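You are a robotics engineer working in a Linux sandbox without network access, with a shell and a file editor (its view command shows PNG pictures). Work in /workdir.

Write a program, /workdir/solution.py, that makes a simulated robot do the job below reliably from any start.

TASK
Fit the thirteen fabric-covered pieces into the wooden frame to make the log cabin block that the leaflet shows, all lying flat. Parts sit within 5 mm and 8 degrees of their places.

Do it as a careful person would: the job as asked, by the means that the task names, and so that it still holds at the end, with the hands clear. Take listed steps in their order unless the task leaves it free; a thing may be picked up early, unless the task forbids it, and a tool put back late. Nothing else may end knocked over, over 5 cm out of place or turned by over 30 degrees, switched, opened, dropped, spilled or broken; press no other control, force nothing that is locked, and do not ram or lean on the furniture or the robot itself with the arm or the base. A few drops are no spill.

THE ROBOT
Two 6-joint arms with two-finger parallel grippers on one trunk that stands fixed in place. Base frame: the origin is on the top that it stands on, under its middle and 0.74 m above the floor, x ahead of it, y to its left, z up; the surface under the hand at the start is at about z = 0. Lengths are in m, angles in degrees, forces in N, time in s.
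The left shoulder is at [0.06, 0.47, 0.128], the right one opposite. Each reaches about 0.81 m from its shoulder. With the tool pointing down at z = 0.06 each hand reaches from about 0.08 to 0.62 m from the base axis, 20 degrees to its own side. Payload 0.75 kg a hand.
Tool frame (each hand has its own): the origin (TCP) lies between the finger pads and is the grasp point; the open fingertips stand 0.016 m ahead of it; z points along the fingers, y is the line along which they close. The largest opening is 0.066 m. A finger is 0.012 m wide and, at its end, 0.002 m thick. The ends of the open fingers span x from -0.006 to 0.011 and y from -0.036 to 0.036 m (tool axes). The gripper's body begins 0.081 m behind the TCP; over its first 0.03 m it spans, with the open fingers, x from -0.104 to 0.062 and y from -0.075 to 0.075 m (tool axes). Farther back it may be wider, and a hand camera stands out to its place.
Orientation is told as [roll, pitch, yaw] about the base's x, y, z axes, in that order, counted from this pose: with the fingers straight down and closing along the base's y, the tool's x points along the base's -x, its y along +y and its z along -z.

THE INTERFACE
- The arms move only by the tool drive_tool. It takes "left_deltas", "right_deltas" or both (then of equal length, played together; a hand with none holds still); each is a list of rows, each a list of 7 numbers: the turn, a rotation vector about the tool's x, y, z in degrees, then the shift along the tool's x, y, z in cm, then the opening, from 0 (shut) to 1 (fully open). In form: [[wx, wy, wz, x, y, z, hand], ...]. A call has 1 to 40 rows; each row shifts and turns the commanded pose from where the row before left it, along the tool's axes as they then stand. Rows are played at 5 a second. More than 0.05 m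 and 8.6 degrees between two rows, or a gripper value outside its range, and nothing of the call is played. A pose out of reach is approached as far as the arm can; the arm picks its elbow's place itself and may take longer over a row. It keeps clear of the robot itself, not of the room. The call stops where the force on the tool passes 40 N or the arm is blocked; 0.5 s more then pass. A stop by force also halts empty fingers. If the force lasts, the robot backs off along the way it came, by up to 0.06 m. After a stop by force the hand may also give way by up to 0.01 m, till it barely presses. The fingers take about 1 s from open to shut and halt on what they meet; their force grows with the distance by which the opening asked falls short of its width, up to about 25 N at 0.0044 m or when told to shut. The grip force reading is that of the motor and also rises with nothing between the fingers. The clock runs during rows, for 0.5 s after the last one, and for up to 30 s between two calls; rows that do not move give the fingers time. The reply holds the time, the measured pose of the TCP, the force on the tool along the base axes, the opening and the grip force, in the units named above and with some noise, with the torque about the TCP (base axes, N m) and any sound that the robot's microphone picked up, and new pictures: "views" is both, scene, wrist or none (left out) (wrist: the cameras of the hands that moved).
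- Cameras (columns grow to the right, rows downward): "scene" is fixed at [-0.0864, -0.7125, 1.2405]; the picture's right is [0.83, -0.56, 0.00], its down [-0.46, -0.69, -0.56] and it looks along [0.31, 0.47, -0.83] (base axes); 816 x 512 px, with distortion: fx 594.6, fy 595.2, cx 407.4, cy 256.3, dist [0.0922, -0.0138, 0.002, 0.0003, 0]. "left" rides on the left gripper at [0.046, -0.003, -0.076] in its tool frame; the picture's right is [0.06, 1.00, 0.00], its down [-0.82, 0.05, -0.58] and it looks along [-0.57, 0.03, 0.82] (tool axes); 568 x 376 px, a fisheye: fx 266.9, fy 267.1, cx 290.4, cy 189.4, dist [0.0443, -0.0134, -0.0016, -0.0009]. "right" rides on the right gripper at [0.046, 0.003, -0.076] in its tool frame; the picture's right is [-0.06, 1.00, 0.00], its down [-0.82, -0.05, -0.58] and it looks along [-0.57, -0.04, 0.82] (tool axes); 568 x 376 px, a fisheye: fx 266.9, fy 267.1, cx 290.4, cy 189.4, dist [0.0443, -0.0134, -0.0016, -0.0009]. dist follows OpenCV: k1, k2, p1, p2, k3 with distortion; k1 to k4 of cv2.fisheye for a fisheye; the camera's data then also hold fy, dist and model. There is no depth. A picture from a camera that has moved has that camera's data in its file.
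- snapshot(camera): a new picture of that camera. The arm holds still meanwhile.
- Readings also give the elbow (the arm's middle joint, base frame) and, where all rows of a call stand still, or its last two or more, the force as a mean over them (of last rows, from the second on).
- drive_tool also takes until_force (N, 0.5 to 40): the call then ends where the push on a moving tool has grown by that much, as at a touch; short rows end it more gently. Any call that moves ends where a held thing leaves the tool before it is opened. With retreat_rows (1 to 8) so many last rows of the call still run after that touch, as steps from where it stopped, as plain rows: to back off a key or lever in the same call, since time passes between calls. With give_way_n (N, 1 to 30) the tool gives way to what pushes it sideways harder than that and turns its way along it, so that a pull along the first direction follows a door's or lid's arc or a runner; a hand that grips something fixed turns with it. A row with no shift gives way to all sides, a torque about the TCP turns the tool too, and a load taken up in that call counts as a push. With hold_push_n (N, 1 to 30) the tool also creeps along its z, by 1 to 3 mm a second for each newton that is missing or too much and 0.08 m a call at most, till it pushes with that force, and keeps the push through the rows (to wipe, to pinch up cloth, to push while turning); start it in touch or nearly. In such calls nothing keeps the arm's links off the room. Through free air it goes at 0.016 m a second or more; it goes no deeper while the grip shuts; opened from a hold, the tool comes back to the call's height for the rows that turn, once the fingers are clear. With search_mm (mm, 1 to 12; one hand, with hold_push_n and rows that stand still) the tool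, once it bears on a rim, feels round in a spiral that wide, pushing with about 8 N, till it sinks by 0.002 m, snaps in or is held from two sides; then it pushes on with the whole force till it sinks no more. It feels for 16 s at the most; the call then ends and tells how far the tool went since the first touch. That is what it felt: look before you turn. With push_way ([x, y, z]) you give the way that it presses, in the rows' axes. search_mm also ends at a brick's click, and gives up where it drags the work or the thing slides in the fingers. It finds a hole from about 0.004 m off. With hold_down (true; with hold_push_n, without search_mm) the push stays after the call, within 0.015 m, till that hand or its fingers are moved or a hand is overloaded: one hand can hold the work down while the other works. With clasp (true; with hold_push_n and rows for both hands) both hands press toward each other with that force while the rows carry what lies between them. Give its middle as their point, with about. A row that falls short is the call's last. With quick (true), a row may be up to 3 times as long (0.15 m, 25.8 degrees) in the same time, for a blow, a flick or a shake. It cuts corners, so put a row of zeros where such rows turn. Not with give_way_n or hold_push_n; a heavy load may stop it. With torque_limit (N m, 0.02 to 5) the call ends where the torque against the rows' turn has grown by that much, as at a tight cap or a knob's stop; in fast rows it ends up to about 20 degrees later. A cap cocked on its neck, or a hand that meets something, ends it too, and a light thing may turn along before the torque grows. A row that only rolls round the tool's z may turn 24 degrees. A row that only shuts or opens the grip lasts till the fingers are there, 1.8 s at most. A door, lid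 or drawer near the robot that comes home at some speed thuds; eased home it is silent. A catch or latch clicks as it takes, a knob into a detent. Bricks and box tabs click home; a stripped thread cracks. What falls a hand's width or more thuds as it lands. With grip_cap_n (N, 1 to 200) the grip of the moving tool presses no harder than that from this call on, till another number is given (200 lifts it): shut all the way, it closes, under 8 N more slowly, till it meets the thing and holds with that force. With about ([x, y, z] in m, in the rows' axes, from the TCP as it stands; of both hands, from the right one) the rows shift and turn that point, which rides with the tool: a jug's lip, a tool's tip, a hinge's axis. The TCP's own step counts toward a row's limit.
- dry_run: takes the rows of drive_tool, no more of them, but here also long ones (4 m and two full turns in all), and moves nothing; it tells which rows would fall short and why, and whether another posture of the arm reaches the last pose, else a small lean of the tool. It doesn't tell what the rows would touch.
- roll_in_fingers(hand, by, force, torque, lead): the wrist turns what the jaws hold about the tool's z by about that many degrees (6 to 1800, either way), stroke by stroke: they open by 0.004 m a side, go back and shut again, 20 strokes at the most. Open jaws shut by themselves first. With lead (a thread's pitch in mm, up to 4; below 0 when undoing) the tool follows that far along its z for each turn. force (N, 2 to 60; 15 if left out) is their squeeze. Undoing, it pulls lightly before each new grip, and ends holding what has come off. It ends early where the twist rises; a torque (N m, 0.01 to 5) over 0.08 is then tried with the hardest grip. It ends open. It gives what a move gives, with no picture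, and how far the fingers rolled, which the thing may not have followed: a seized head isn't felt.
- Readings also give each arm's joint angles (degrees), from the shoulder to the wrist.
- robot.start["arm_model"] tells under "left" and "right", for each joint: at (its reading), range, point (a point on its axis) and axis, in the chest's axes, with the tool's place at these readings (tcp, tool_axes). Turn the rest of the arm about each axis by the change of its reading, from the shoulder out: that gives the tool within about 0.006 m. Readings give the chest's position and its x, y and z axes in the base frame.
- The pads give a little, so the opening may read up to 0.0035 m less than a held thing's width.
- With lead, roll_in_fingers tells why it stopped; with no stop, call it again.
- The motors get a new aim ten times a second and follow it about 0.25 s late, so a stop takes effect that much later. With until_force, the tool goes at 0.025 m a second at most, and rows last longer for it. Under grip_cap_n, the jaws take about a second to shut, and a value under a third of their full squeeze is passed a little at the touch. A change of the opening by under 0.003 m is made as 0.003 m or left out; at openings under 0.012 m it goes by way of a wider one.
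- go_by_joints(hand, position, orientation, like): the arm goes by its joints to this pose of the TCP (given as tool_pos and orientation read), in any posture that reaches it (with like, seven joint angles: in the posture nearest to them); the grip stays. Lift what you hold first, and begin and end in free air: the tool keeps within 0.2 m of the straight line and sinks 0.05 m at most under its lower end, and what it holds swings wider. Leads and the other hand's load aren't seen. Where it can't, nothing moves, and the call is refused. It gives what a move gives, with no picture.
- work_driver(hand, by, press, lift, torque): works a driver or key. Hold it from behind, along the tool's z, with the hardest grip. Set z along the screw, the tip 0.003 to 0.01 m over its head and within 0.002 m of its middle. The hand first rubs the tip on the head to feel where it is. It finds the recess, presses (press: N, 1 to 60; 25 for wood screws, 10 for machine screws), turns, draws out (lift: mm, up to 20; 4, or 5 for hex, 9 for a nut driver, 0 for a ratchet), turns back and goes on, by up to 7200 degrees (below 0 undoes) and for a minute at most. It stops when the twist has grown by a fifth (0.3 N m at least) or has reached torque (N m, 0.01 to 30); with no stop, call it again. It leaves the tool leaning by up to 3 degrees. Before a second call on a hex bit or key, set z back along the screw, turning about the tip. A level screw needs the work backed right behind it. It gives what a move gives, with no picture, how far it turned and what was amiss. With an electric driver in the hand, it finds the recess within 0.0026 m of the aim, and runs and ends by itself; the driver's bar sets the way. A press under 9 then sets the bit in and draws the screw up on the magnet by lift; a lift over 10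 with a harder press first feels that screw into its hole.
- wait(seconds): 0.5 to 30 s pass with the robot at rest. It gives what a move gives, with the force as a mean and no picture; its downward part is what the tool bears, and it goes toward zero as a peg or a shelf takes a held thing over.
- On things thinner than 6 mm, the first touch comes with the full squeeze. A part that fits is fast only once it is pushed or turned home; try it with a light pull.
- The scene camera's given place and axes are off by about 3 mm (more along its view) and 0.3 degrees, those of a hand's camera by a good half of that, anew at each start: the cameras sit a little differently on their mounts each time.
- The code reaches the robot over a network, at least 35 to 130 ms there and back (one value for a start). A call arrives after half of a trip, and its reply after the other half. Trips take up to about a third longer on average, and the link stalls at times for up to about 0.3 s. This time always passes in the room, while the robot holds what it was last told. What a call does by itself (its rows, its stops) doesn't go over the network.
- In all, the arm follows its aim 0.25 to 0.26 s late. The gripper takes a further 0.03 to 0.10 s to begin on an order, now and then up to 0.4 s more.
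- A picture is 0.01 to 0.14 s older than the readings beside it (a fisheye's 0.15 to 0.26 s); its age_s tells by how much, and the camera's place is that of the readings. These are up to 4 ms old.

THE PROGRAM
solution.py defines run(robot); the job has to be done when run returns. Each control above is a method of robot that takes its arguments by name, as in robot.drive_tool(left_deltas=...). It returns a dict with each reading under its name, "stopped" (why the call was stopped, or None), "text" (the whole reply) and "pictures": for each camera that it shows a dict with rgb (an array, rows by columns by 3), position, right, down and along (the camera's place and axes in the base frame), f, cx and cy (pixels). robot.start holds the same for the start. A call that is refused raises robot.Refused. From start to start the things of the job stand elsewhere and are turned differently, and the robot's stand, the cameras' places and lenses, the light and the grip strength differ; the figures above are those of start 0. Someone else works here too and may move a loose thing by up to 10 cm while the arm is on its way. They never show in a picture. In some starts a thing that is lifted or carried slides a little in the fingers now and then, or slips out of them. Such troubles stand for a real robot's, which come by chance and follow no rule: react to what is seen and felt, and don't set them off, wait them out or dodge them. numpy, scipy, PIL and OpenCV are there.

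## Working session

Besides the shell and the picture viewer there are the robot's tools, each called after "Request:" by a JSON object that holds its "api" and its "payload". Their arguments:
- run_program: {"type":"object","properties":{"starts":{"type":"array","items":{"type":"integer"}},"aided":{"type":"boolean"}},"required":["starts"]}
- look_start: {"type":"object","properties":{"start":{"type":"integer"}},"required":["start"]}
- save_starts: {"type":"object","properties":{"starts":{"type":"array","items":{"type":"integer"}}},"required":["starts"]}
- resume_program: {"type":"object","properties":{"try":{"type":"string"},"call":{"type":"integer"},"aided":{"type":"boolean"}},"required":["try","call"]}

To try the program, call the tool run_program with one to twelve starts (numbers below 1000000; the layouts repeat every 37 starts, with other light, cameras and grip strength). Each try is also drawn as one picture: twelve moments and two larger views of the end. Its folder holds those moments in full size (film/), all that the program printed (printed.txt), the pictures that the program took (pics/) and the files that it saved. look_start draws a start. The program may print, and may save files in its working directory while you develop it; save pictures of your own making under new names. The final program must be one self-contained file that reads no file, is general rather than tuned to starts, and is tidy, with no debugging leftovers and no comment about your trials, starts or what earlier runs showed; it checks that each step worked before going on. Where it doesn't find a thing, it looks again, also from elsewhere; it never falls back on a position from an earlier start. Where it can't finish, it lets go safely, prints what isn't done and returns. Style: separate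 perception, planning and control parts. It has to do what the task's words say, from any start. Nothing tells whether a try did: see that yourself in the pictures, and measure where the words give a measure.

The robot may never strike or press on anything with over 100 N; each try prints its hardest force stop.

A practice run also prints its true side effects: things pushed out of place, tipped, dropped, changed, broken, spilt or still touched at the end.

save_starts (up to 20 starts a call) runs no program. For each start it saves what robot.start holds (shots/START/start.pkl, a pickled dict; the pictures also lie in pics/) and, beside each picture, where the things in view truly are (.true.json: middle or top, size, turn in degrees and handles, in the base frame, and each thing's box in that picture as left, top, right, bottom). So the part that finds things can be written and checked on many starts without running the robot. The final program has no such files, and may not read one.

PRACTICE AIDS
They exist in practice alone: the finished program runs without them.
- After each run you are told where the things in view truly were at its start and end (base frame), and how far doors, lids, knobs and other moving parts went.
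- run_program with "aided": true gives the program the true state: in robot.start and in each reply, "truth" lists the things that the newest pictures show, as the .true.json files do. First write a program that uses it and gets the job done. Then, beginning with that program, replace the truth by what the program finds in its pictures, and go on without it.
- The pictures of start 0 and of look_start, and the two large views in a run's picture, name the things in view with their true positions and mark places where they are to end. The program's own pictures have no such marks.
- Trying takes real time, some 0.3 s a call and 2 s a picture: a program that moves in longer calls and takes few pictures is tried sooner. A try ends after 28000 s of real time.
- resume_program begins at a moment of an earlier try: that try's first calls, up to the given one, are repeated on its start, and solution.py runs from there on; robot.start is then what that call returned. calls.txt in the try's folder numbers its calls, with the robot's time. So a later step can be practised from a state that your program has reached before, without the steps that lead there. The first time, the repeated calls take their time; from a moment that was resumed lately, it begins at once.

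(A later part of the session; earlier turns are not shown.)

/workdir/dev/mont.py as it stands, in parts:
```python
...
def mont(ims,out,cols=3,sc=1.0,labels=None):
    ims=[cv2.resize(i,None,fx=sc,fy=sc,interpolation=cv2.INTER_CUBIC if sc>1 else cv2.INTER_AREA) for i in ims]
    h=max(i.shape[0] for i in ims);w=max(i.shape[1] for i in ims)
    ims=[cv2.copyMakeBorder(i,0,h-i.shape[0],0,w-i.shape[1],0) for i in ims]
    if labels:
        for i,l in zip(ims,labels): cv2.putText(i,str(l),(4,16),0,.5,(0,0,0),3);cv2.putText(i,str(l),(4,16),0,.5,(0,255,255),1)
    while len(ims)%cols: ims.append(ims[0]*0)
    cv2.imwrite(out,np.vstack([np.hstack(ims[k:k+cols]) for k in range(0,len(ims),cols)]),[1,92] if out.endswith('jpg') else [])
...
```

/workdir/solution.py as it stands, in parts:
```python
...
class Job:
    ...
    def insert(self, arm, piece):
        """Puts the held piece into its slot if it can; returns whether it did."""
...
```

View /workdir/v/a.jpg

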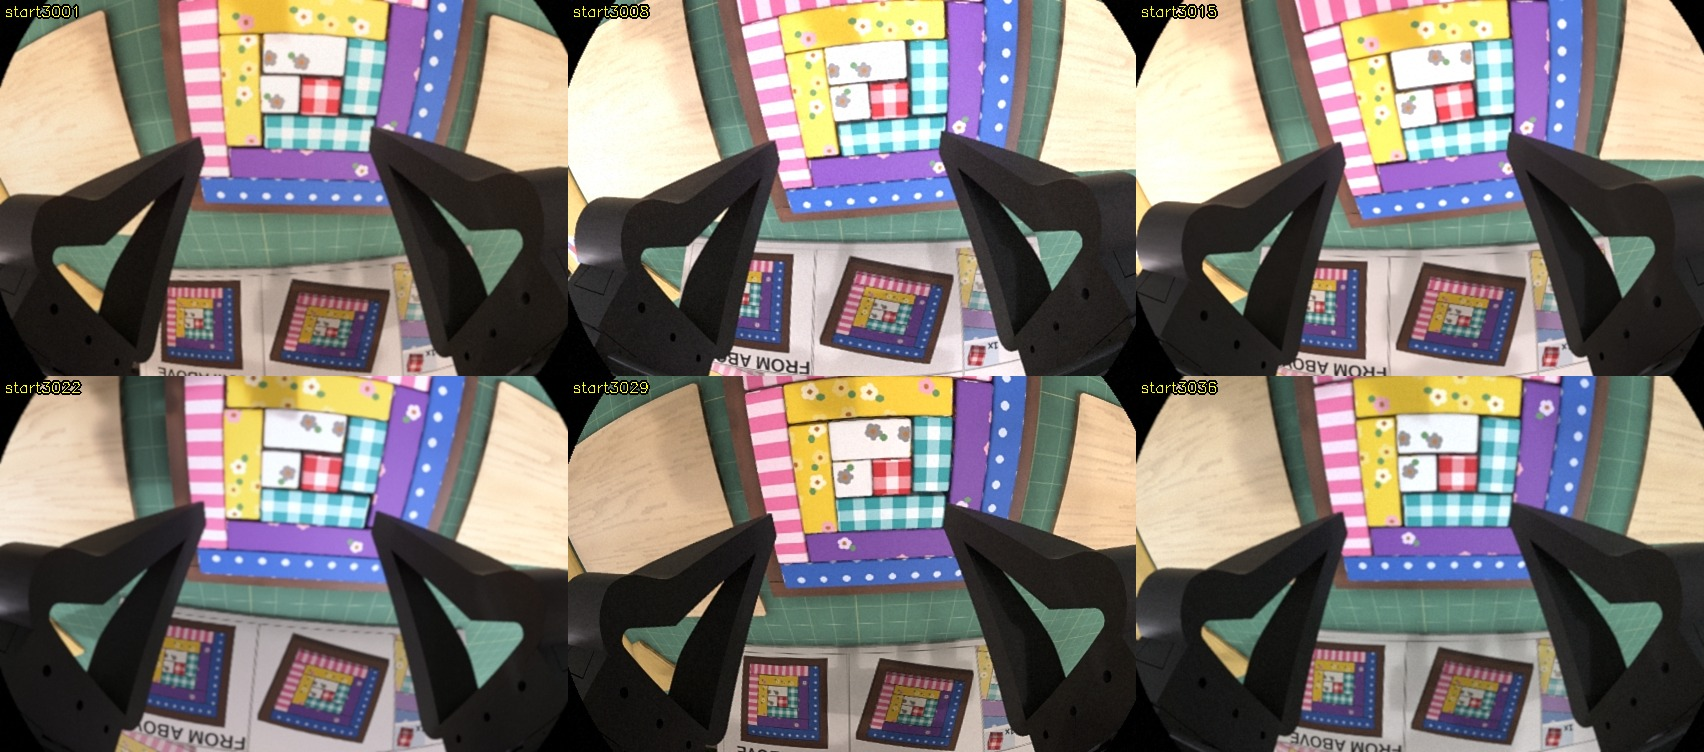

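Request:
{"api": "run_program", "payload": {"starts": [3042,3049,3056,3063,3070,3077]}}

```text
start 3042: the program ran to its end; ended at 963 s after 647 calls; force stops 0; side effects: none; picture: runs/031_start3042/film.png
truly, at the start (base frame, m): block frame middle [0.35, -0.05, 0.01], turned -88.0 degrees; fabric square middle [0.303, 0.212, 0.016], turned 4.0 degrees; fabric square middle [0.112, -0.138, 0.01], turned -58.0 degrees; short fabric log middle [0.153, 0.106, 0.01], turned -12.0 degrees; short fabric log middle [0.31, -0.408, 0.016], turned -87.0 degrees; short fabric log middle [0.14, 0.186, 0.01], turned 163.0 degrees; short fabric log middle [0.42, -0.258, 0.016], turned 90.0 degrees; long fabric log middle [0.257, -0.432, 0.016], turned 108.0 degrees; long fabric log middle [0.256, -0.309, 0.016], turned 92.0 degrees; long fabric log middle [0.364, -0.368, 0.016], turned -87.0 degrees; long fabric log middle [0.467, 0.31, 0.014], turned 157.0 degrees; long fabric log middle [0.303, -0.274, 0.016], turned -87.0 degrees; long fabric log middle [0.453, 0.189, 0.014], turned 71.0 degrees; long fabric log middle [0.267, 0.428, 0.01], turned 6.0 degrees; large design board middle [0.333, -0.315, 0.003], turned -87.0 degrees; small design board middle [0.351, 0.226, 0.003], turned -91.0 degrees
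truly, at the end (base frame, m): block frame middle [0.349, -0.044, 0.01], turned -89.0 degrees; fabric square middle [0.349, -0.045, 0.02], turned -89.0 degrees; fabric square middle [0.349, -0.07, 0.02], turned -179.0 degrees; short fabric log middle [0.323, -0.057, 0.02], turned 91.0 degrees; short fabric log middle [0.336, -0.018, 0.02], turned 1.0 degrees; short fabric log middle [0.375, -0.043, 0.02], turned -89.0 degrees; short fabric log middle [0.35, -0.095, 0.02], turned -179.0 degrees; long fabric log middle [0.298, -0.058, 0.02], turned 91.0 degrees; long fabric log middle [0.335, 0.006, 0.02], turned -179.0 degrees; long fabric log middle [0.399, -0.042, 0.02], turned -89.0 degrees; long fabric log middle [0.351, -0.119, 0.02], turned 1.0 degrees; long fabric log middle [0.274, -0.058, 0.02], turned -89.0 degrees; long fabric log middle [0.335, 0.031, 0.02], turned -179.0 degrees; long fabric log middle [0.424, -0.042, 0.02], turned -89.0 degrees; large design board middle [0.333, -0.315, 0.003], turned -87.0 degrees; yellow t-shirt middle [0.521, -0.622, -0.001], its own corners (two of the hem, then the upper outer ends) [[0.289, -0.459, 0.002], [0.289, -0.792, 0.002], [0.633, -0.804, -0.087], [0.636, -0.373, 0.003]], the middle of its top edge [0.724, -0.625, 0.002], 100% lying open
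Trying again with the blue 7-cell piece: stopped in row 7 (left hand): the held thing left the tool; the commanded pose is now the measured one.

start 3049: the program ran to its end; ended at 879 s after 584 calls; force stops 0; side effects: none; picture: runs/031_start3049/film.png
truly, at the start (base frame, m): block frame middle [0.33, -0.04, 0.01], turned -90.0 degrees; fabric square middle [0.467, -0.111, 0.01], turned -13.0 degrees; fabric square middle [0.509, -0.337, 0.01], turned 109.0 degrees; short fabric log middle [0.449, 0.353, 0.016], turned -143.0 degrees; short fabric log middle [0.345, -0.249, 0.016], turned -179.0 degrees; short fabric log middle [0.17, 0.111, 0.01], turned 114.0 degrees; short fabric log middle [0.429, -0.273, 0.016], turned -99.0 degrees; long fabric log middle [0.222, -0.335, 0.015], turned 27.0 degrees; long fabric log middle [0.212, -0.266, 0.014], turned -169.0 degrees; long fabric log middle [0.375, -0.36, 0.016], turned -89.0 degrees; long fabric log middle [0.078, 0.211, 0.01], turned 121.0 degrees; long fabric log middle [0.118, -0.13, 0.01], turned -80.0 degrees; long fabric log middle [0.425, 0.21, 0.016], turned 117.0 degrees; long fabric log middle [0.284, 0.264, 0.016], turned -105.0 degrees; large design board middle [0.346, -0.305, 0.003], turned -89.0 degrees; small design board middle [0.349, 0.25, 0.003], turned -99.0 degrees
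truly, at the end (base frame, m): block frame middle [0.33, -0.039, 0.01], turned -91.0 degrees; fabric square middle [0.33, -0.04, 0.02], turned 179.0 degrees; fabric square middle [0.33, -0.065, 0.02], turned -1.0 degrees; short fabric log middle [0.303, -0.051, 0.02], turned 89.0 degrees; short fabric log middle [0.317, -0.013, 0.02], turned -1.0 degrees; short fabric log middle [0.356, -0.039, 0.02], turned -91.0 degrees; short fabric log middle [0.33, -0.09, 0.02], turned -1.0 degrees; long fabric log middle [0.279, -0.051, 0.02], turned 89.0 degrees; long fabric log middle [0.317, 0.012, 0.02], turned -1.0 degrees; long fabric log middle [0.38, -0.04, 0.02], turned -91.0 degrees; long fabric log middle [0.329, -0.115, 0.02], turned -1.0 degrees; long fabric log middle [0.254, -0.051, 0.02], turned -91.0 degrees; long fabric log middle [0.318, 0.036, 0.02], turned -1.0 degrees; long fabric log middle [0.405, -0.04, 0.02], turned 89.0 degrees; large design board middle [0.346, -0.305, 0.003], turned -89.0 degrees; small design board middle [0.349, 0.25, 0.003], turned -99.0 degrees
truly, parts that move: brown carton front top flap turns from 90 (shut) to 0 (open) degrees: 0 at the start, 0 to 0 on the way, 0 at the end

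start 3056: the program ran to its end; ended at 1048 s after 687 calls; force stops 0; side effects: none; picture: runs/031_start3056/film.png
truly, at the start (base frame, m): block frame middle [0.338, 0.013, 0.01], turned -91.0 degrees; fabric square middle [0.474, 0.199, 0.01], turned 160.0 degrees; fabric square middle [0.408, -0.261, 0.016], turned -13.0 degrees; short fabric log middle [0.184, 0.238, 0.01], turned -19.0 degrees; short fabric log middle [0.312, -0.357, 0.016], turned -90.0 degrees; short fabric log middle [0.344, 0.16, 0.016], turned 3.0 degrees; short fabric log middle [0.464, -0.147, 0.014], turned -134.0 degrees; long fabric log middle [0.221, -0.336, 0.015], turned 170.0 degrees; long fabric log middle [0.186, -0.153, 0.013], turned -38.0 degrees; long fabric log middle [0.368, -0.32, 0.016], turned -90.0 degrees; long fabric log middle [0.296, 0.376, 0.016], turned -81.0 degrees; long fabric log middle [0.312, -0.223, 0.016], turned -90.0 degrees; long fabric log middle [0.527, 0.373, 0.01], turned 96.0 degrees; long fabric log middle [0.116, 0.332, 0.01], turned -147.0 degrees; small design board middle [0.34, 0.285, 0.003], turned -90.0 degrees; large design board middle [0.34, -0.265, 0.003], turned -90.0 degrees
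truly, at the end (base frame, m): block frame middle [0.338, 0.015, 0.01], turned -92.0 degrees; fabric square middle [0.339, 0.016, 0.02], turned 89.0 degrees; fabric square middle [0.336, -0.01, 0.02], turned -4.0 degrees; short fabric log middle [0.311, 0.003, 0.02], turned -92.0 degrees; short fabric log middle [0.325, 0.041, 0.02], turned -2.0 degrees; short fabric log middle [0.363, 0.015, 0.02], turned -92.0 degrees; short fabric log middle [0.336, -0.036, 0.02], turned 178.0 degrees; long fabric log middle [0.286, 0.003, 0.02], turned 88.0 degrees; long fabric log middle [0.326, 0.066, 0.02], turned 178.0 degrees; long fabric log middle [0.388, 0.014, 0.02], turned -92.0 degrees; long fabric log middle [0.335, -0.061, 0.02], turned 178.0 degrees; long fabric log middle [0.262, 0.004, 0.02], turned -92.0 degrees; long fabric log middle [0.327, 0.091, 0.02], turned -2.0 degrees; long fabric log middle [0.413, 0.012, 0.02], turned 88.0 degrees; large design board middle [0.34, -0.265, 0.003], turned -90.0 degrees; small design board middle [0.34, 0.285, 0.003], turned -90.0 degrees
Trying again with the blue 7-cell piece: the fingers did not shut on its sides.
Trying again with the blue 7-cell piece: stopped in row 20 (left hand): the held thing left the tool; the commanded pose is now the measured one.

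start 3063: the program ran to its end; ended at 964 s after 624 calls; force stops 0; side effects: none; picture: runs/031_start3063/film.png
truly, at the start (base frame, m): block frame middle [0.276, 0.004, 0.01], turned -90.0 degrees; fabric square middle [0.353, 0.146, 0.01], turned -3.0 degrees; fabric square middle [0.461, -0.291, 0.01], turned -11.0 degrees; short fabric log middle [0.339, 0.336, 0.016], turned 51.0 degrees; short fabric log middle [0.426, -0.048, 0.01], turned -116.0 degrees; short fabric log middle [0.479, 0.37, 0.01], turned 134.0 degrees; short fabric log middle [0.33, -0.142, 0.016], turned 176.0 degrees; long fabric log middle [0.035, -0.299, 0.01], turned -93.0 degrees; long fabric log middle [0.172, -0.176, 0.015], turned 22.0 degrees; long fabric log middle [0.383, -0.243, 0.016], turned 109.0 degrees; long fabric log middle [0.251, 0.454, 0.014], turned 95.0 degrees; long fabric log middle [0.262, -0.223, 0.016], turned -90.0 degrees; long fabric log middle [0.354, 0.239, 0.016], turned 180.0 degrees; long fabric log middle [0.167, 0.293, 0.014], turned -32.0 degrees; large design board middle [0.29, -0.265, 0.003], turned -90.0 degrees; small design board middle [0.28, 0.285, 0.003], turned -85.0 degrees
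truly, at the end (base frame, m): block frame middle [0.276, 0.005, 0.01], turned -91.0 degrees; fabric square middle [0.277, 0.006, 0.02], turned 0.0 degrees; fabric square middle [0.276, -0.022, 0.02], turned 179.0 degrees; short fabric log middle [0.249, -0.007, 0.02], turned -91.0 degrees; short fabric log middle [0.264, 0.031, 0.02], turned 179.0 degrees; short fabric log middle [0.302, 0.005, 0.02], turned 89.0 degrees; short fabric log middle [0.275, -0.046, 0.02], turned -1.0 degrees; long fabric log middle [0.225, -0.008, 0.02], turned -91.0 degrees; long fabric log middle [0.264, 0.055, 0.02], turned 179.0 degrees; long fabric log middle [0.326, 0.004, 0.02], turned 89.0 degrees; long fabric log middle [0.275, -0.071, 0.02], turned -1.0 degrees; long fabric log middle [0.2, -0.008, 0.02], turned -91.0 degrees; long fabric log middle [0.264, 0.08, 0.02], turned 179.0 degrees; long fabric log middle [0.351, 0.004, 0.02], turned 89.0 degrees; yellow t-shirt middle [0.471, -0.572, -0.001], its own corners (two of the hem, then the upper outer ends) [[0.24, -0.408, 0.002], [0.24, -0.742, 0.002], [0.584, -0.754, -0.087], [0.586, -0.323, 0.003]], the middle of its top edge [0.674, -0.575, 0.002], 100% lying open; large design board middle [0.29, -0.265, 0.003], turned -90.0 degrees
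Trying again with the blue 7-cell piece: it is not where it was expected.
Trying again with the yellow 4-cell piece: it sits askew in the fingers.

start 3070: the program ran to its end; ended at 933 s after 612 calls; force stops 0; side effects: none; picture: runs/031_start3070/film.png
truly, at the start (base frame, m): block frame middle [0.339, -0.034, 0.01], turned -95.0 degrees; fabric square middle [0.155, 0.113, 0.01], turned -17.0 degrees; fabric square middle [0.398, -0.223, 0.016], turned -45.0 degrees; short fabric log middle [0.384, 0.396, 0.01], turned -163.0 degrees; short fabric log middle [0.335, -0.411, 0.016], turned -92.0 degrees; short fabric log middle [0.34, 0.294, 0.016], turned -107.0 degrees; short fabric log middle [0.471, -0.295, 0.016], turned -94.0 degrees; long fabric log middle [0.243, -0.428, 0.015], turned -112.0 degrees; long fabric log middle [0.096, -0.245, 0.01], turned -78.0 degrees; long fabric log middle [0.392, -0.375, 0.016], turned -92.0 degrees; long fabric log middle [0.475, 0.358, 0.01], turned -53.0 degrees; long fabric log middle [0.338, -0.276, 0.016], turned -92.0 degrees; long fabric log middle [0.386, 0.194, 0.016], turned 159.0 degrees; long fabric log middle [0.257, 0.304, 0.016], turned 110.0 degrees; small design board middle [0.34, 0.235, 0.003], turned -90.0 degrees; large design board middle [0.365, -0.319, 0.003], turned -92.0 degrees
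truly, at the end (base frame, m): block frame middle [0.341, -0.033, 0.01], turned -95.0 degrees; fabric square middle [0.341, -0.033, 0.02], turned 176.0 degrees; fabric square middle [0.339, -0.059, 0.02], turned 85.0 degrees; short fabric log middle [0.314, -0.043, 0.02], turned 84.0 degrees; short fabric log middle [0.331, -0.006, 0.02], turned -5.0 degrees; short fabric log middle [0.367, -0.035, 0.02], turned -95.0 degrees; short fabric log middle [0.337, -0.084, 0.02], turned -5.0 degrees; long fabric log middle [0.29, -0.041, 0.02], turned 85.0 degrees; long fabric log middle [0.333, 0.018, 0.02], turned -5.0 degrees; long fabric log middle [0.392, -0.038, 0.02], turned -95.0 degrees; long fabric log middle [0.334, -0.108, 0.02], turned -5.0 degrees; long fabric log middle [0.265, -0.039, 0.02], turned -95.0 degrees; long fabric log middle [0.335, 0.043, 0.02], turned -5.0 degrees; long fabric log middle [0.416, -0.041, 0.02], turned 85.0 degrees; large design board middle [0.365, -0.319, 0.003], turned -92.0 degrees; yellow t-shirt middle [0.521, -0.622, -0.001], its own corners (two of the hem, then the upper outer ends) [[0.289, -0.459, 0.002], [0.289, -0.792, 0.002], [0.633, -0.804, -0.087], [0.636, -0.373, 0.003]], the middle of its top edge [0.724, -0.625, 0.002], 100% lying open

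start 3077: the program ran to its end; ended at 885 s after 591 calls; force stops 0; side effects: none; picture: runs/031_start3077/film.png
truly, at the start (base frame, m): block frame middle [0.28, 0.06, 0.01], turned -90.0 degrees; fabric square middle [0.427, 0.138, 0.01], turned 19.0 degrees; fabric square middle [0.358, -0.105, 0.016], turned 100.0 degrees; short fabric log middle [0.387, 0.446, 0.016], turned -141.0 degrees; short fabric log middle [0.262, -0.307, 0.016], turned -90.0 degrees; short fabric log middle [0.118, 0.187, 0.01], turned 24.0 degrees; short fabric log middle [0.318, -0.135, 0.016], turned -90.0 degrees; long fabric log middle [0.169, -0.227, 0.015], turned 2.0 degrees; long fabric log middle [0.093, -0.081, 0.01], turned -89.0 degrees; long fabric log middle [0.4, -0.201, 0.016], turned 52.0 degrees; long fabric log middle [0.323, 0.384, 0.016], turned -96.0 degrees; long fabric log middle [0.262, -0.173, 0.016], turned -90.0 degrees; long fabric log middle [0.421, 0.267, 0.014], turned 112.0 degrees; long fabric log middle [0.196, 0.368, 0.013], turned 59.0 degrees; log cabin leaflet middle [0.575, 0.033, 0.133], turned -90.0 degrees; large design board middle [0.29, -0.215, 0.003], turned -90.0 degrees
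truly, at the end (base frame, m): block frame middle [0.281, 0.059, 0.01], turned -91.0 degrees; fabric square middle [0.282, 0.058, 0.02], turned -91.0 degrees; fabric square middle [0.28, 0.033, 0.02], turned 179.0 degrees; short fabric log middle [0.254, 0.047, 0.02], turned 89.0 degrees; short fabric log middle [0.267, 0.086, 0.02], turned -1.0 degrees; short fabric log middle [0.307, 0.059, 0.02], turned 89.0 degrees; short fabric log middle [0.28, 0.009, 0.02], turned 179.0 degrees; long fabric log middle [0.23, 0.047, 0.02], turned -91.0 degrees; long fabric log middle [0.268, 0.11, 0.02], turned -1.0 degrees; long fabric log middle [0.331, 0.058, 0.02], turned 89.0 degrees; long fabric log middle [0.28, -0.016, 0.02], turned -1.0 degrees; long fabric log middle [0.205, 0.048, 0.02], turned -91.0 degrees; long fabric log middle [0.268, 0.135, 0.02], turned 179.0 degrees; long fabric log middle [0.356, 0.058, 0.02], turned -91.0 degrees; small design board middle [0.317, 0.33, 0.003], turned -96.0 degrees; yellow t-shirt middle [0.471, -0.522, -0.001], its own corners (two of the hem, then the upper outer ends) [[0.239, -0.359, 0.002], [0.239, -0.692, 0.002], [0.583, -0.704, -0.087], [0.586, -0.273, 0.003]], the middle of its top edge [0.674, -0.525, 0.002], 100% lying open
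```

```bash
cd /workdir; cmp solution.py v/final_030.py && echo same; ls runs | tail -15; ls runs/031_* | head -60; sed -n 1,60p dev/judge.py; cat dev/mont.py
```

```text
same
028_start2030
028_start2040
029_start2013
030_start3001
030_start3008
030_start3015
030_start3022
030_start3029
030_start3036
031_start3042
031_start3049
031_start3056
031_start3063
031_start3070
031_start3077
runs/031_start3042:
calls.txt
film
film.png
pics
printed.txt
solution.py

runs/031_start3049:
calls.txt
film
film.png
pics
printed.txt
solution.py

runs/031_start3056:
calls.txt
film
film.png
pics
printed.txt
solution.py

runs/031_start3063:
calls.txt
film
film.png
pics
printed.txt
solution.py

runs/031_start3070:
calls.txt
film
film.png
pics
printed.txt
solution.py

runs/031_start3077:
calls.txt
film
film.png
pics
printed.txt
solution.py
"""Reads lines 'start: x y yaw; x y z yaw; ...' (frame first, mm) and measures every piece against its slot."""
import sys,numpy as np
sys.path.insert(0,'/workdir/dev');import sol
for line in sys.stdin:
    name,rest=line.split(':');T=[np.array(t.split(),float) for t in rest.split(';')]
    F=sol.flat_pose(*T[0][:2]/1000,0,sol.wrapped(T[0][2],90)*sol.DEG);w=[]
    for p,t in zip(sol.log_cabin()[::-1],T[1:]):
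        s=F@p.slot;w.append((np.linalg.norm(t[:3]-s[:3,3]*1000),abs(sol.wrapped(t[3]-sol.yaw_of(s)/sol.DEG,90 if p.cells==1 else 180))))
    print(name,len(w),'worst mm, deg',np.max(w,0).round(1))
import sys,cv2,numpy as np
def mont(ims,out,cols=3,sc=1.0,labels=None):
    ims=[cv2.resize(i,None,fx=sc,fy=sc,interpolation=cv2.INTER_CUBIC if sc>1 else cv2.INTER_AREA) for i in ims]
    h=max(i.shape[0] for i in ims);w=max(i.shape[1] for i in ims)
    ims=[cv2.copyMakeBorder(i,0,h-i.shape[0],0,w-i.shape[1],0) for i in ims]
    if labels:
        for i,l in zip(ims,labels): cv2.putText(i,str(l),(4,16),0,.5,(0,0,0),3);cv2.putText(i,str(l),(4,16),0,.5,(0,255,255),1)
    while len(ims)%cols: ims.append(ims[0]*0)
    cv2.imwrite(out,np.vstack([np.hstack(ims[k:k+cols]) for k in range(0,len(ims),cols)]),[1,92] if out.endswith('jpg') else [])
if __name__=='__main__':
    fs=sys.argv[3:]
    mont([cv2.imread(f) for f in fs],'/workdir/v/a.jpg',int(sys.argv[1]),float(sys.argv[2]),[f.split('/')[-1][:-4] for f in fs])
```

```bash
cd /workdir; for r in runs/031_*; do echo "== $r"; ls $r/pics/*.png | tail -2; ls $r/film | tail -3; tail -8 $r/printed.txt; cmp $r/solution.py solution.py; done; python3 - <<'E'
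import glob,cv2,sys
sys.path.insert(0,'dev')
from mont import mont
rs=sorted(glob.glob('runs/031_*'))
fs=[sorted([f for f in glob.glob(r+'/pics/*.png') if 'scene' not in f])[-1] for r in rs]
mont([cv2.imread(f) for f in fs],'v/end031.jpg',3,1.0,[f.split('/')[1][4:]+' '+f.split('/')[-1] for f in fs])
E
```

```text
== runs/031_start3042
runs/031_start3042/pics/690_right.png
runs/031_start3042/pics/693_right.png
09_597s.png
10_822s.png
11_963s.png
Trying again with the blue 7-cell piece: stopped in row 7 (left hand): the held thing left the tool; the commanded pose is now the measured one.
== runs/031_start3049
runs/031_start3049/pics/628_right.png
runs/031_start3049/pics/631_right.png
09_583s.png
10_804s.png
11_879s.png
== runs/031_start3056
runs/031_start3056/pics/732_right.png
runs/031_start3056/pics/735_right.png
09_728s.png
10_950s.png
11_1048s.png
Trying again with the blue 7-cell piece: the fingers did not shut on its sides.
Trying again with the blue 7-cell piece: stopped in row 20 (left hand): the held thing left the tool; the commanded pose is now the measured one.
== runs/031_start3063
runs/031_start3063/pics/667_right.png
runs/031_start3063/pics/670_right.png
09_619s.png
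10_849s.png
11_964s.png
Trying again with the blue 7-cell piece: it is not where it was expected.
Trying again with the yellow 4-cell piece: it sits askew in the fingers.
== runs/031_start3070
runs/031_start3070/pics/657_right.png
runs/031_start3070/pics/660_right.png
09_646s.png
10_843s.png
11_933s.png
== runs/031_start3077
runs/031_start3077/pics/634_left.png
runs/031_start3077/pics/637_left.png
09_553s.png
10_761s.png
11_885s.png
```

View /workdir/v/end031.jpg

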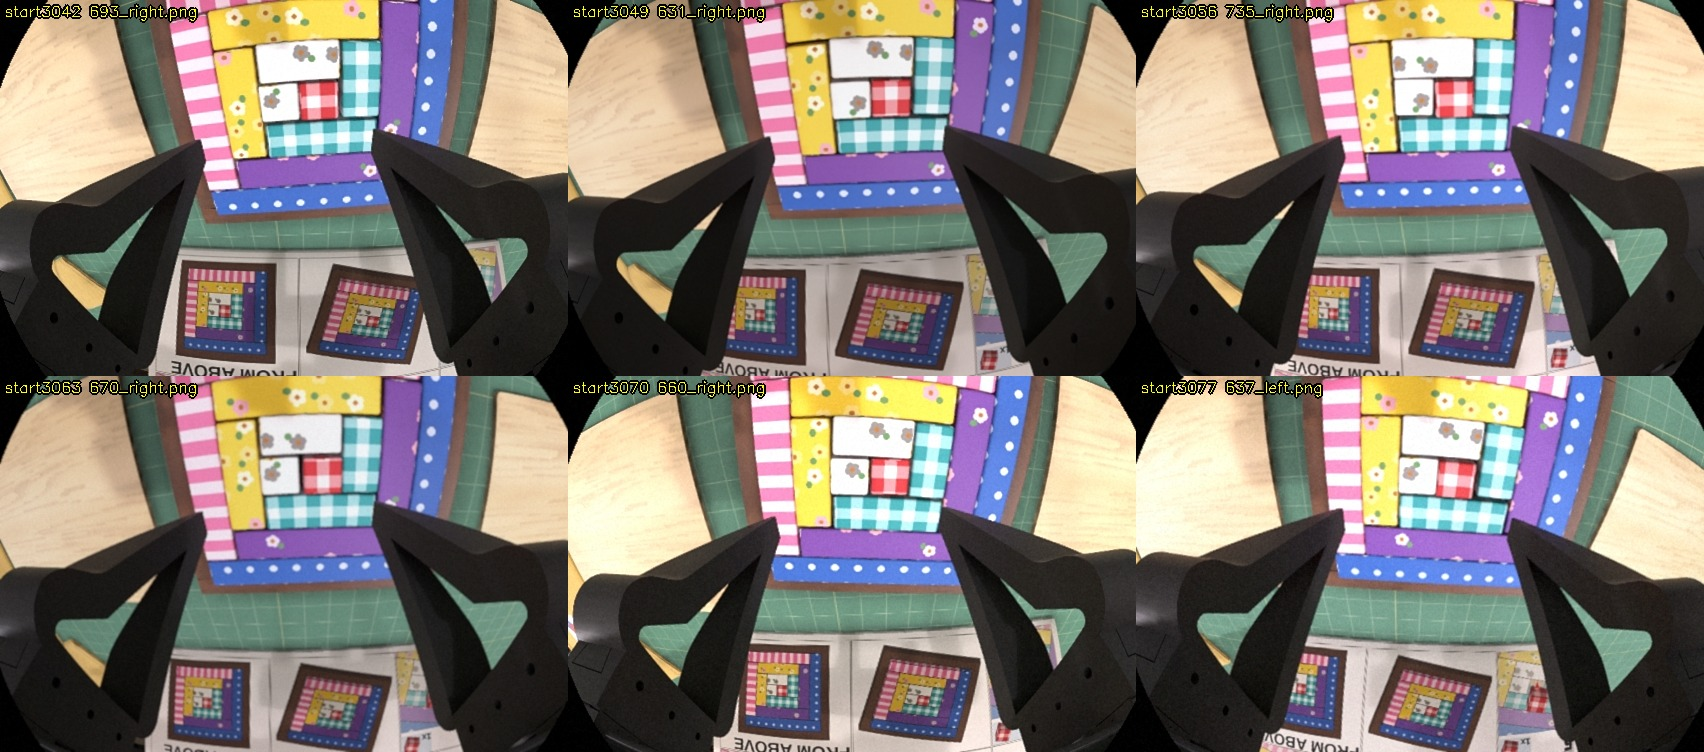

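```bash
cd /workdir; python3 - <<'E'
import glob,cv2,sys
sys.path.insert(0,'dev')
from mont import mont
rs=sorted(glob.glob('runs/031_*'))
fs=[sorted(glob.glob(r+'/film/*.png'))[-1] for r in rs]
ims=[cv2.imread(f) for f in fs];print([i.shape for i in ims])
mont(ims,'v/end031s.jpg',2,1.0,[f.split('/')[1][4:] for f in fs])
E
grep -n "open(\|truth\|imwrite\|pickle" solution.py | head
```

```text
[(400, 640, 3), (400, 640, 3), (400, 640, 3), (400, 640, 3), (400, 640, 3), (400, 640, 3)]
947:# Arm model: kinematics, and the difference between readings and truth
```

View /workdir/v/end031s.jpg

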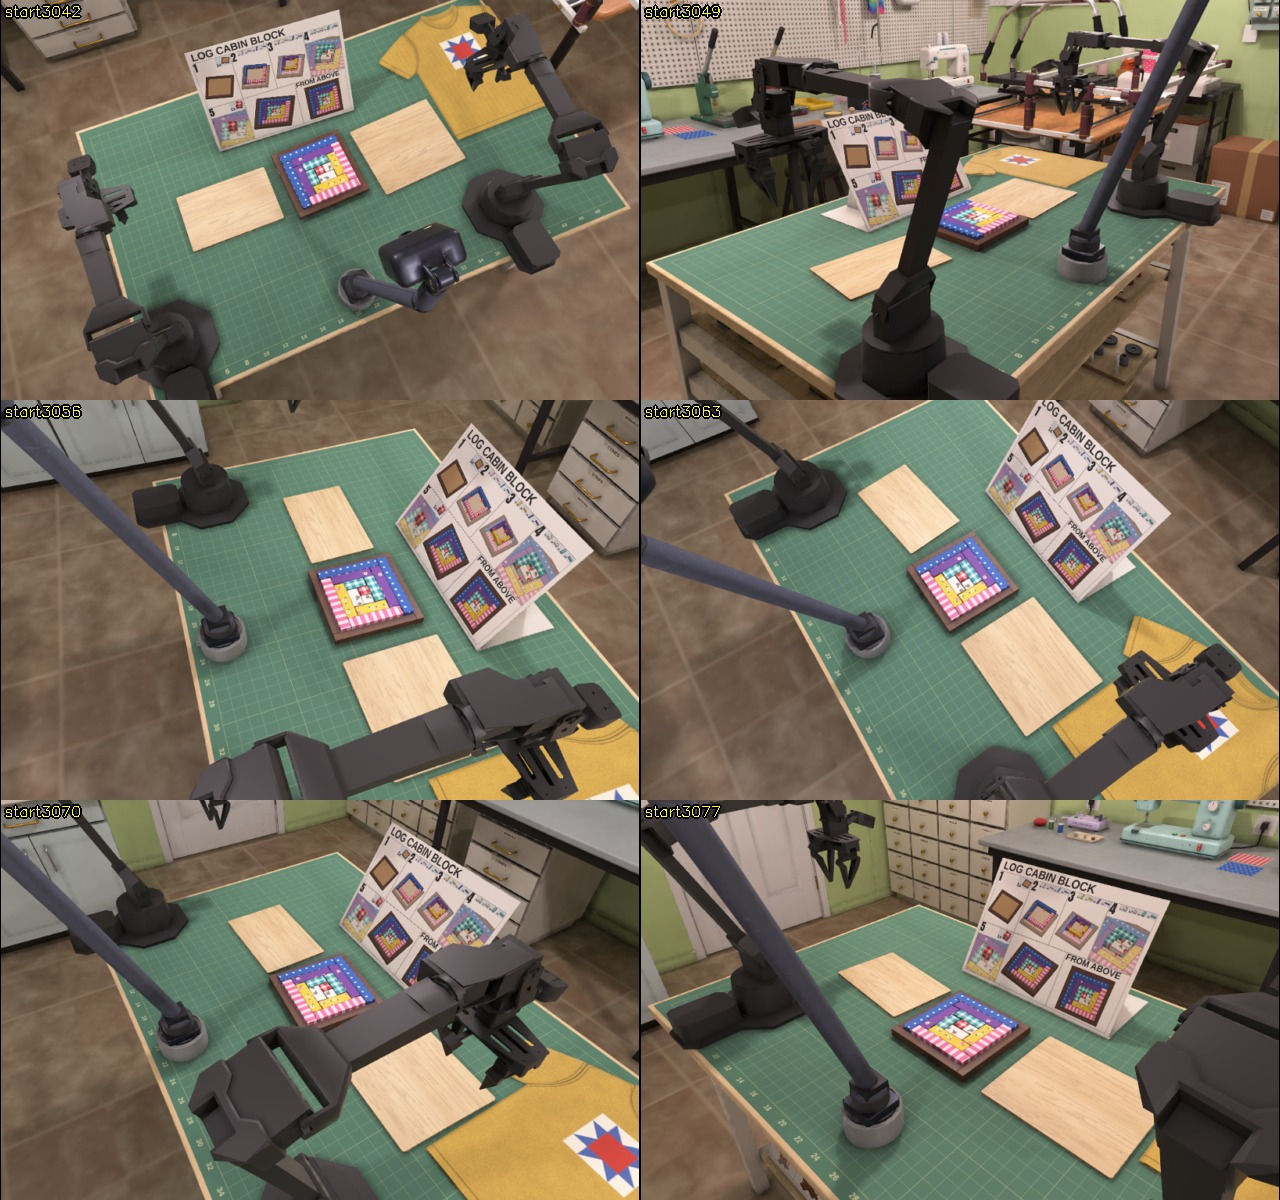

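View /workdir/runs/031_start3042/film.png

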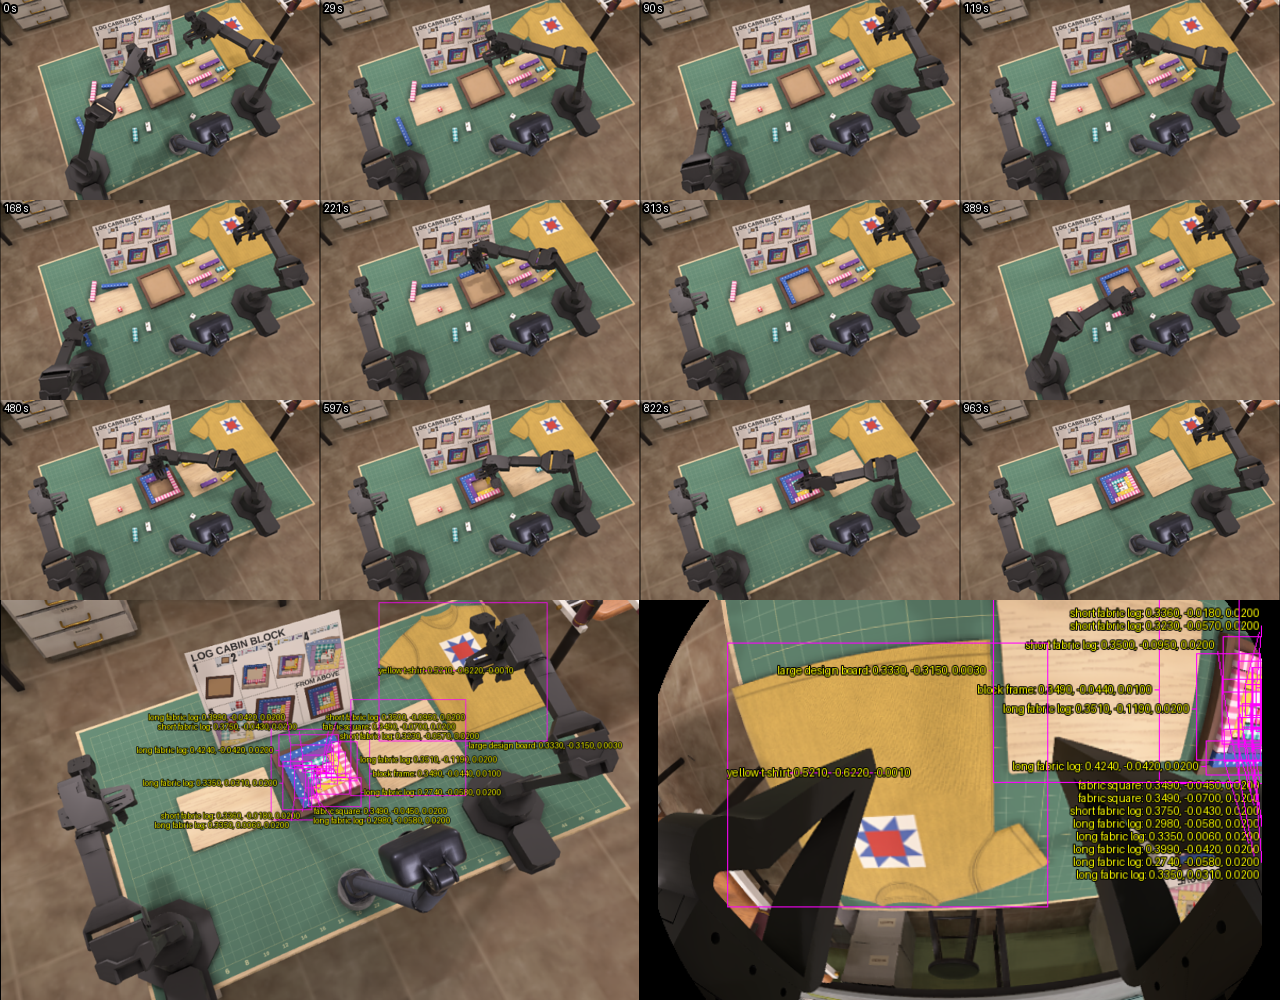

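```bash
cd /workdir; tail -5 runs/031_start3042/calls.txt; ls runs/031_start3042/film; ls runs/031_start3042/pics | tail -6; grep -n "^def \|^class " solution.py | tail -60
```

```text
643 947.0 s dry_run
644 948.7 s drive_tool
645 948.8 s snapshot
646 955.8 s dry_run
647 962.6 s drive_tool
00_0s.png
01_29s.png
02_90s.png
03_119s.png
04_168s.png
05_221s.png
06_313s.png
07_389s.png
08_480s.png
09_597s.png
10_822s.png
11_963s.png
687_right.json
687_right.png
690_right.json
690_right.png
693_right.json
693_right.png
465:def top_print(view, box):
475:def match_prints(prints_of, box, spread, starts):
506:def match_top(views, box, roll, pitch):
514:def track_print(view, box, known, spread, across=1):
529:class Piece:
584:def without_roll(piece_pose, up=Z):
592:def log_cabin():
602:def frame_boxes():
617:class TopMap:
662:def best_views(views, where, count):
673:def find_frame(views, boxes):
687:def find_leaflet(views, frame):
702:def coverage(views, piece, where, others):
720:def best_fit(views, piece, guesses, spread, others):
725:def fit_lying(views, piece, guess, others=()):
732:def fit_by_top(views, piece, guess, others, roll=6 * DEG, pitch=6 * DEG):
739:def fit_any_way_up(views, piece, others):
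759:def fit_held(view, piece, guess, others):
778:def piece_candidates(top, views, piece, taken):
811:def top_height(boxes, points):
816:def ground_height(boxes, piece, where):
822:def find_pieces(top, views, pieces, taken):
836:class Scene:
953:def tool_reading(reply, side):
958:class Kinematics:
1013:class Calibration:
1091:def surface_points(low, high, spacing=18 * MM):
1107:def grip_pose(piece_pose, lean=0.0, along=0.0, roll=0.0):
1114:def fingertips(opening):
1118:def lifted(tool):
1122:def load_points(piece, held):
1126:def eased(count):
1130:def line(start, end, fractions):
1135:def slow_line(start, end, shift=1.5 * MM, angle=2 * DEG):
1141:def eased_line(start, end, shift=12 * MM):
1146:def cheapest_first(options, first_cost, further_cost):
1158:class Reach:
1235:def insertion_poses(scene, piece):
1260:def insertion_tools(scene, piece, quarters, held):
1264:def seating_poses(scene, piece, level, held):
1273:class Grip:
1318:def sits_well(piece, held):
1324:def placings(scene, reach, piece, held):
1332:def placing_cost(scene, reaches, piece, grip):
1338:def grip_costs(scene, reaches, piece):
1348:def plan_grips(scene, reaches, piece):
1370:def free_places(scene, piece):
1386:def resting_places(scene, reaches, side, piece, held):
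1413:def finger_rise(scene, piece, grip, opening):
1420:def has_room(scene, piece, grip):
1424:def plan_drag(scene, piece):
1443:def higher_end(scene, piece):
1449:def pressing_poses(reaches, spot):
1464:def viewpoint(sign, x, y, z, pitch, yaw):
1468:def block_viewpoints(scene, reaches):
1480:class Trouble(Exception):
1484:class Friction:
1504:class Arm:
1667:class Job:
2002:def run(robot):
```

```bash
cd /workdir; python3 - <<'E'
import glob,cv2,numpy as np
rs=sorted(glob.glob('runs/031_*'))
for k in range(3):
    ims=[cv2.resize(cv2.imread(r+'/film.png')[600:],None,fx=1.55,fy=1.55,interpolation=cv2.INTER_LANCZOS4) for r in rs[2*k:2*k+2]]
    cv2.imwrite(f'v/lab{k}.png',np.vstack(ims))
E
```

```text
(no output)
```

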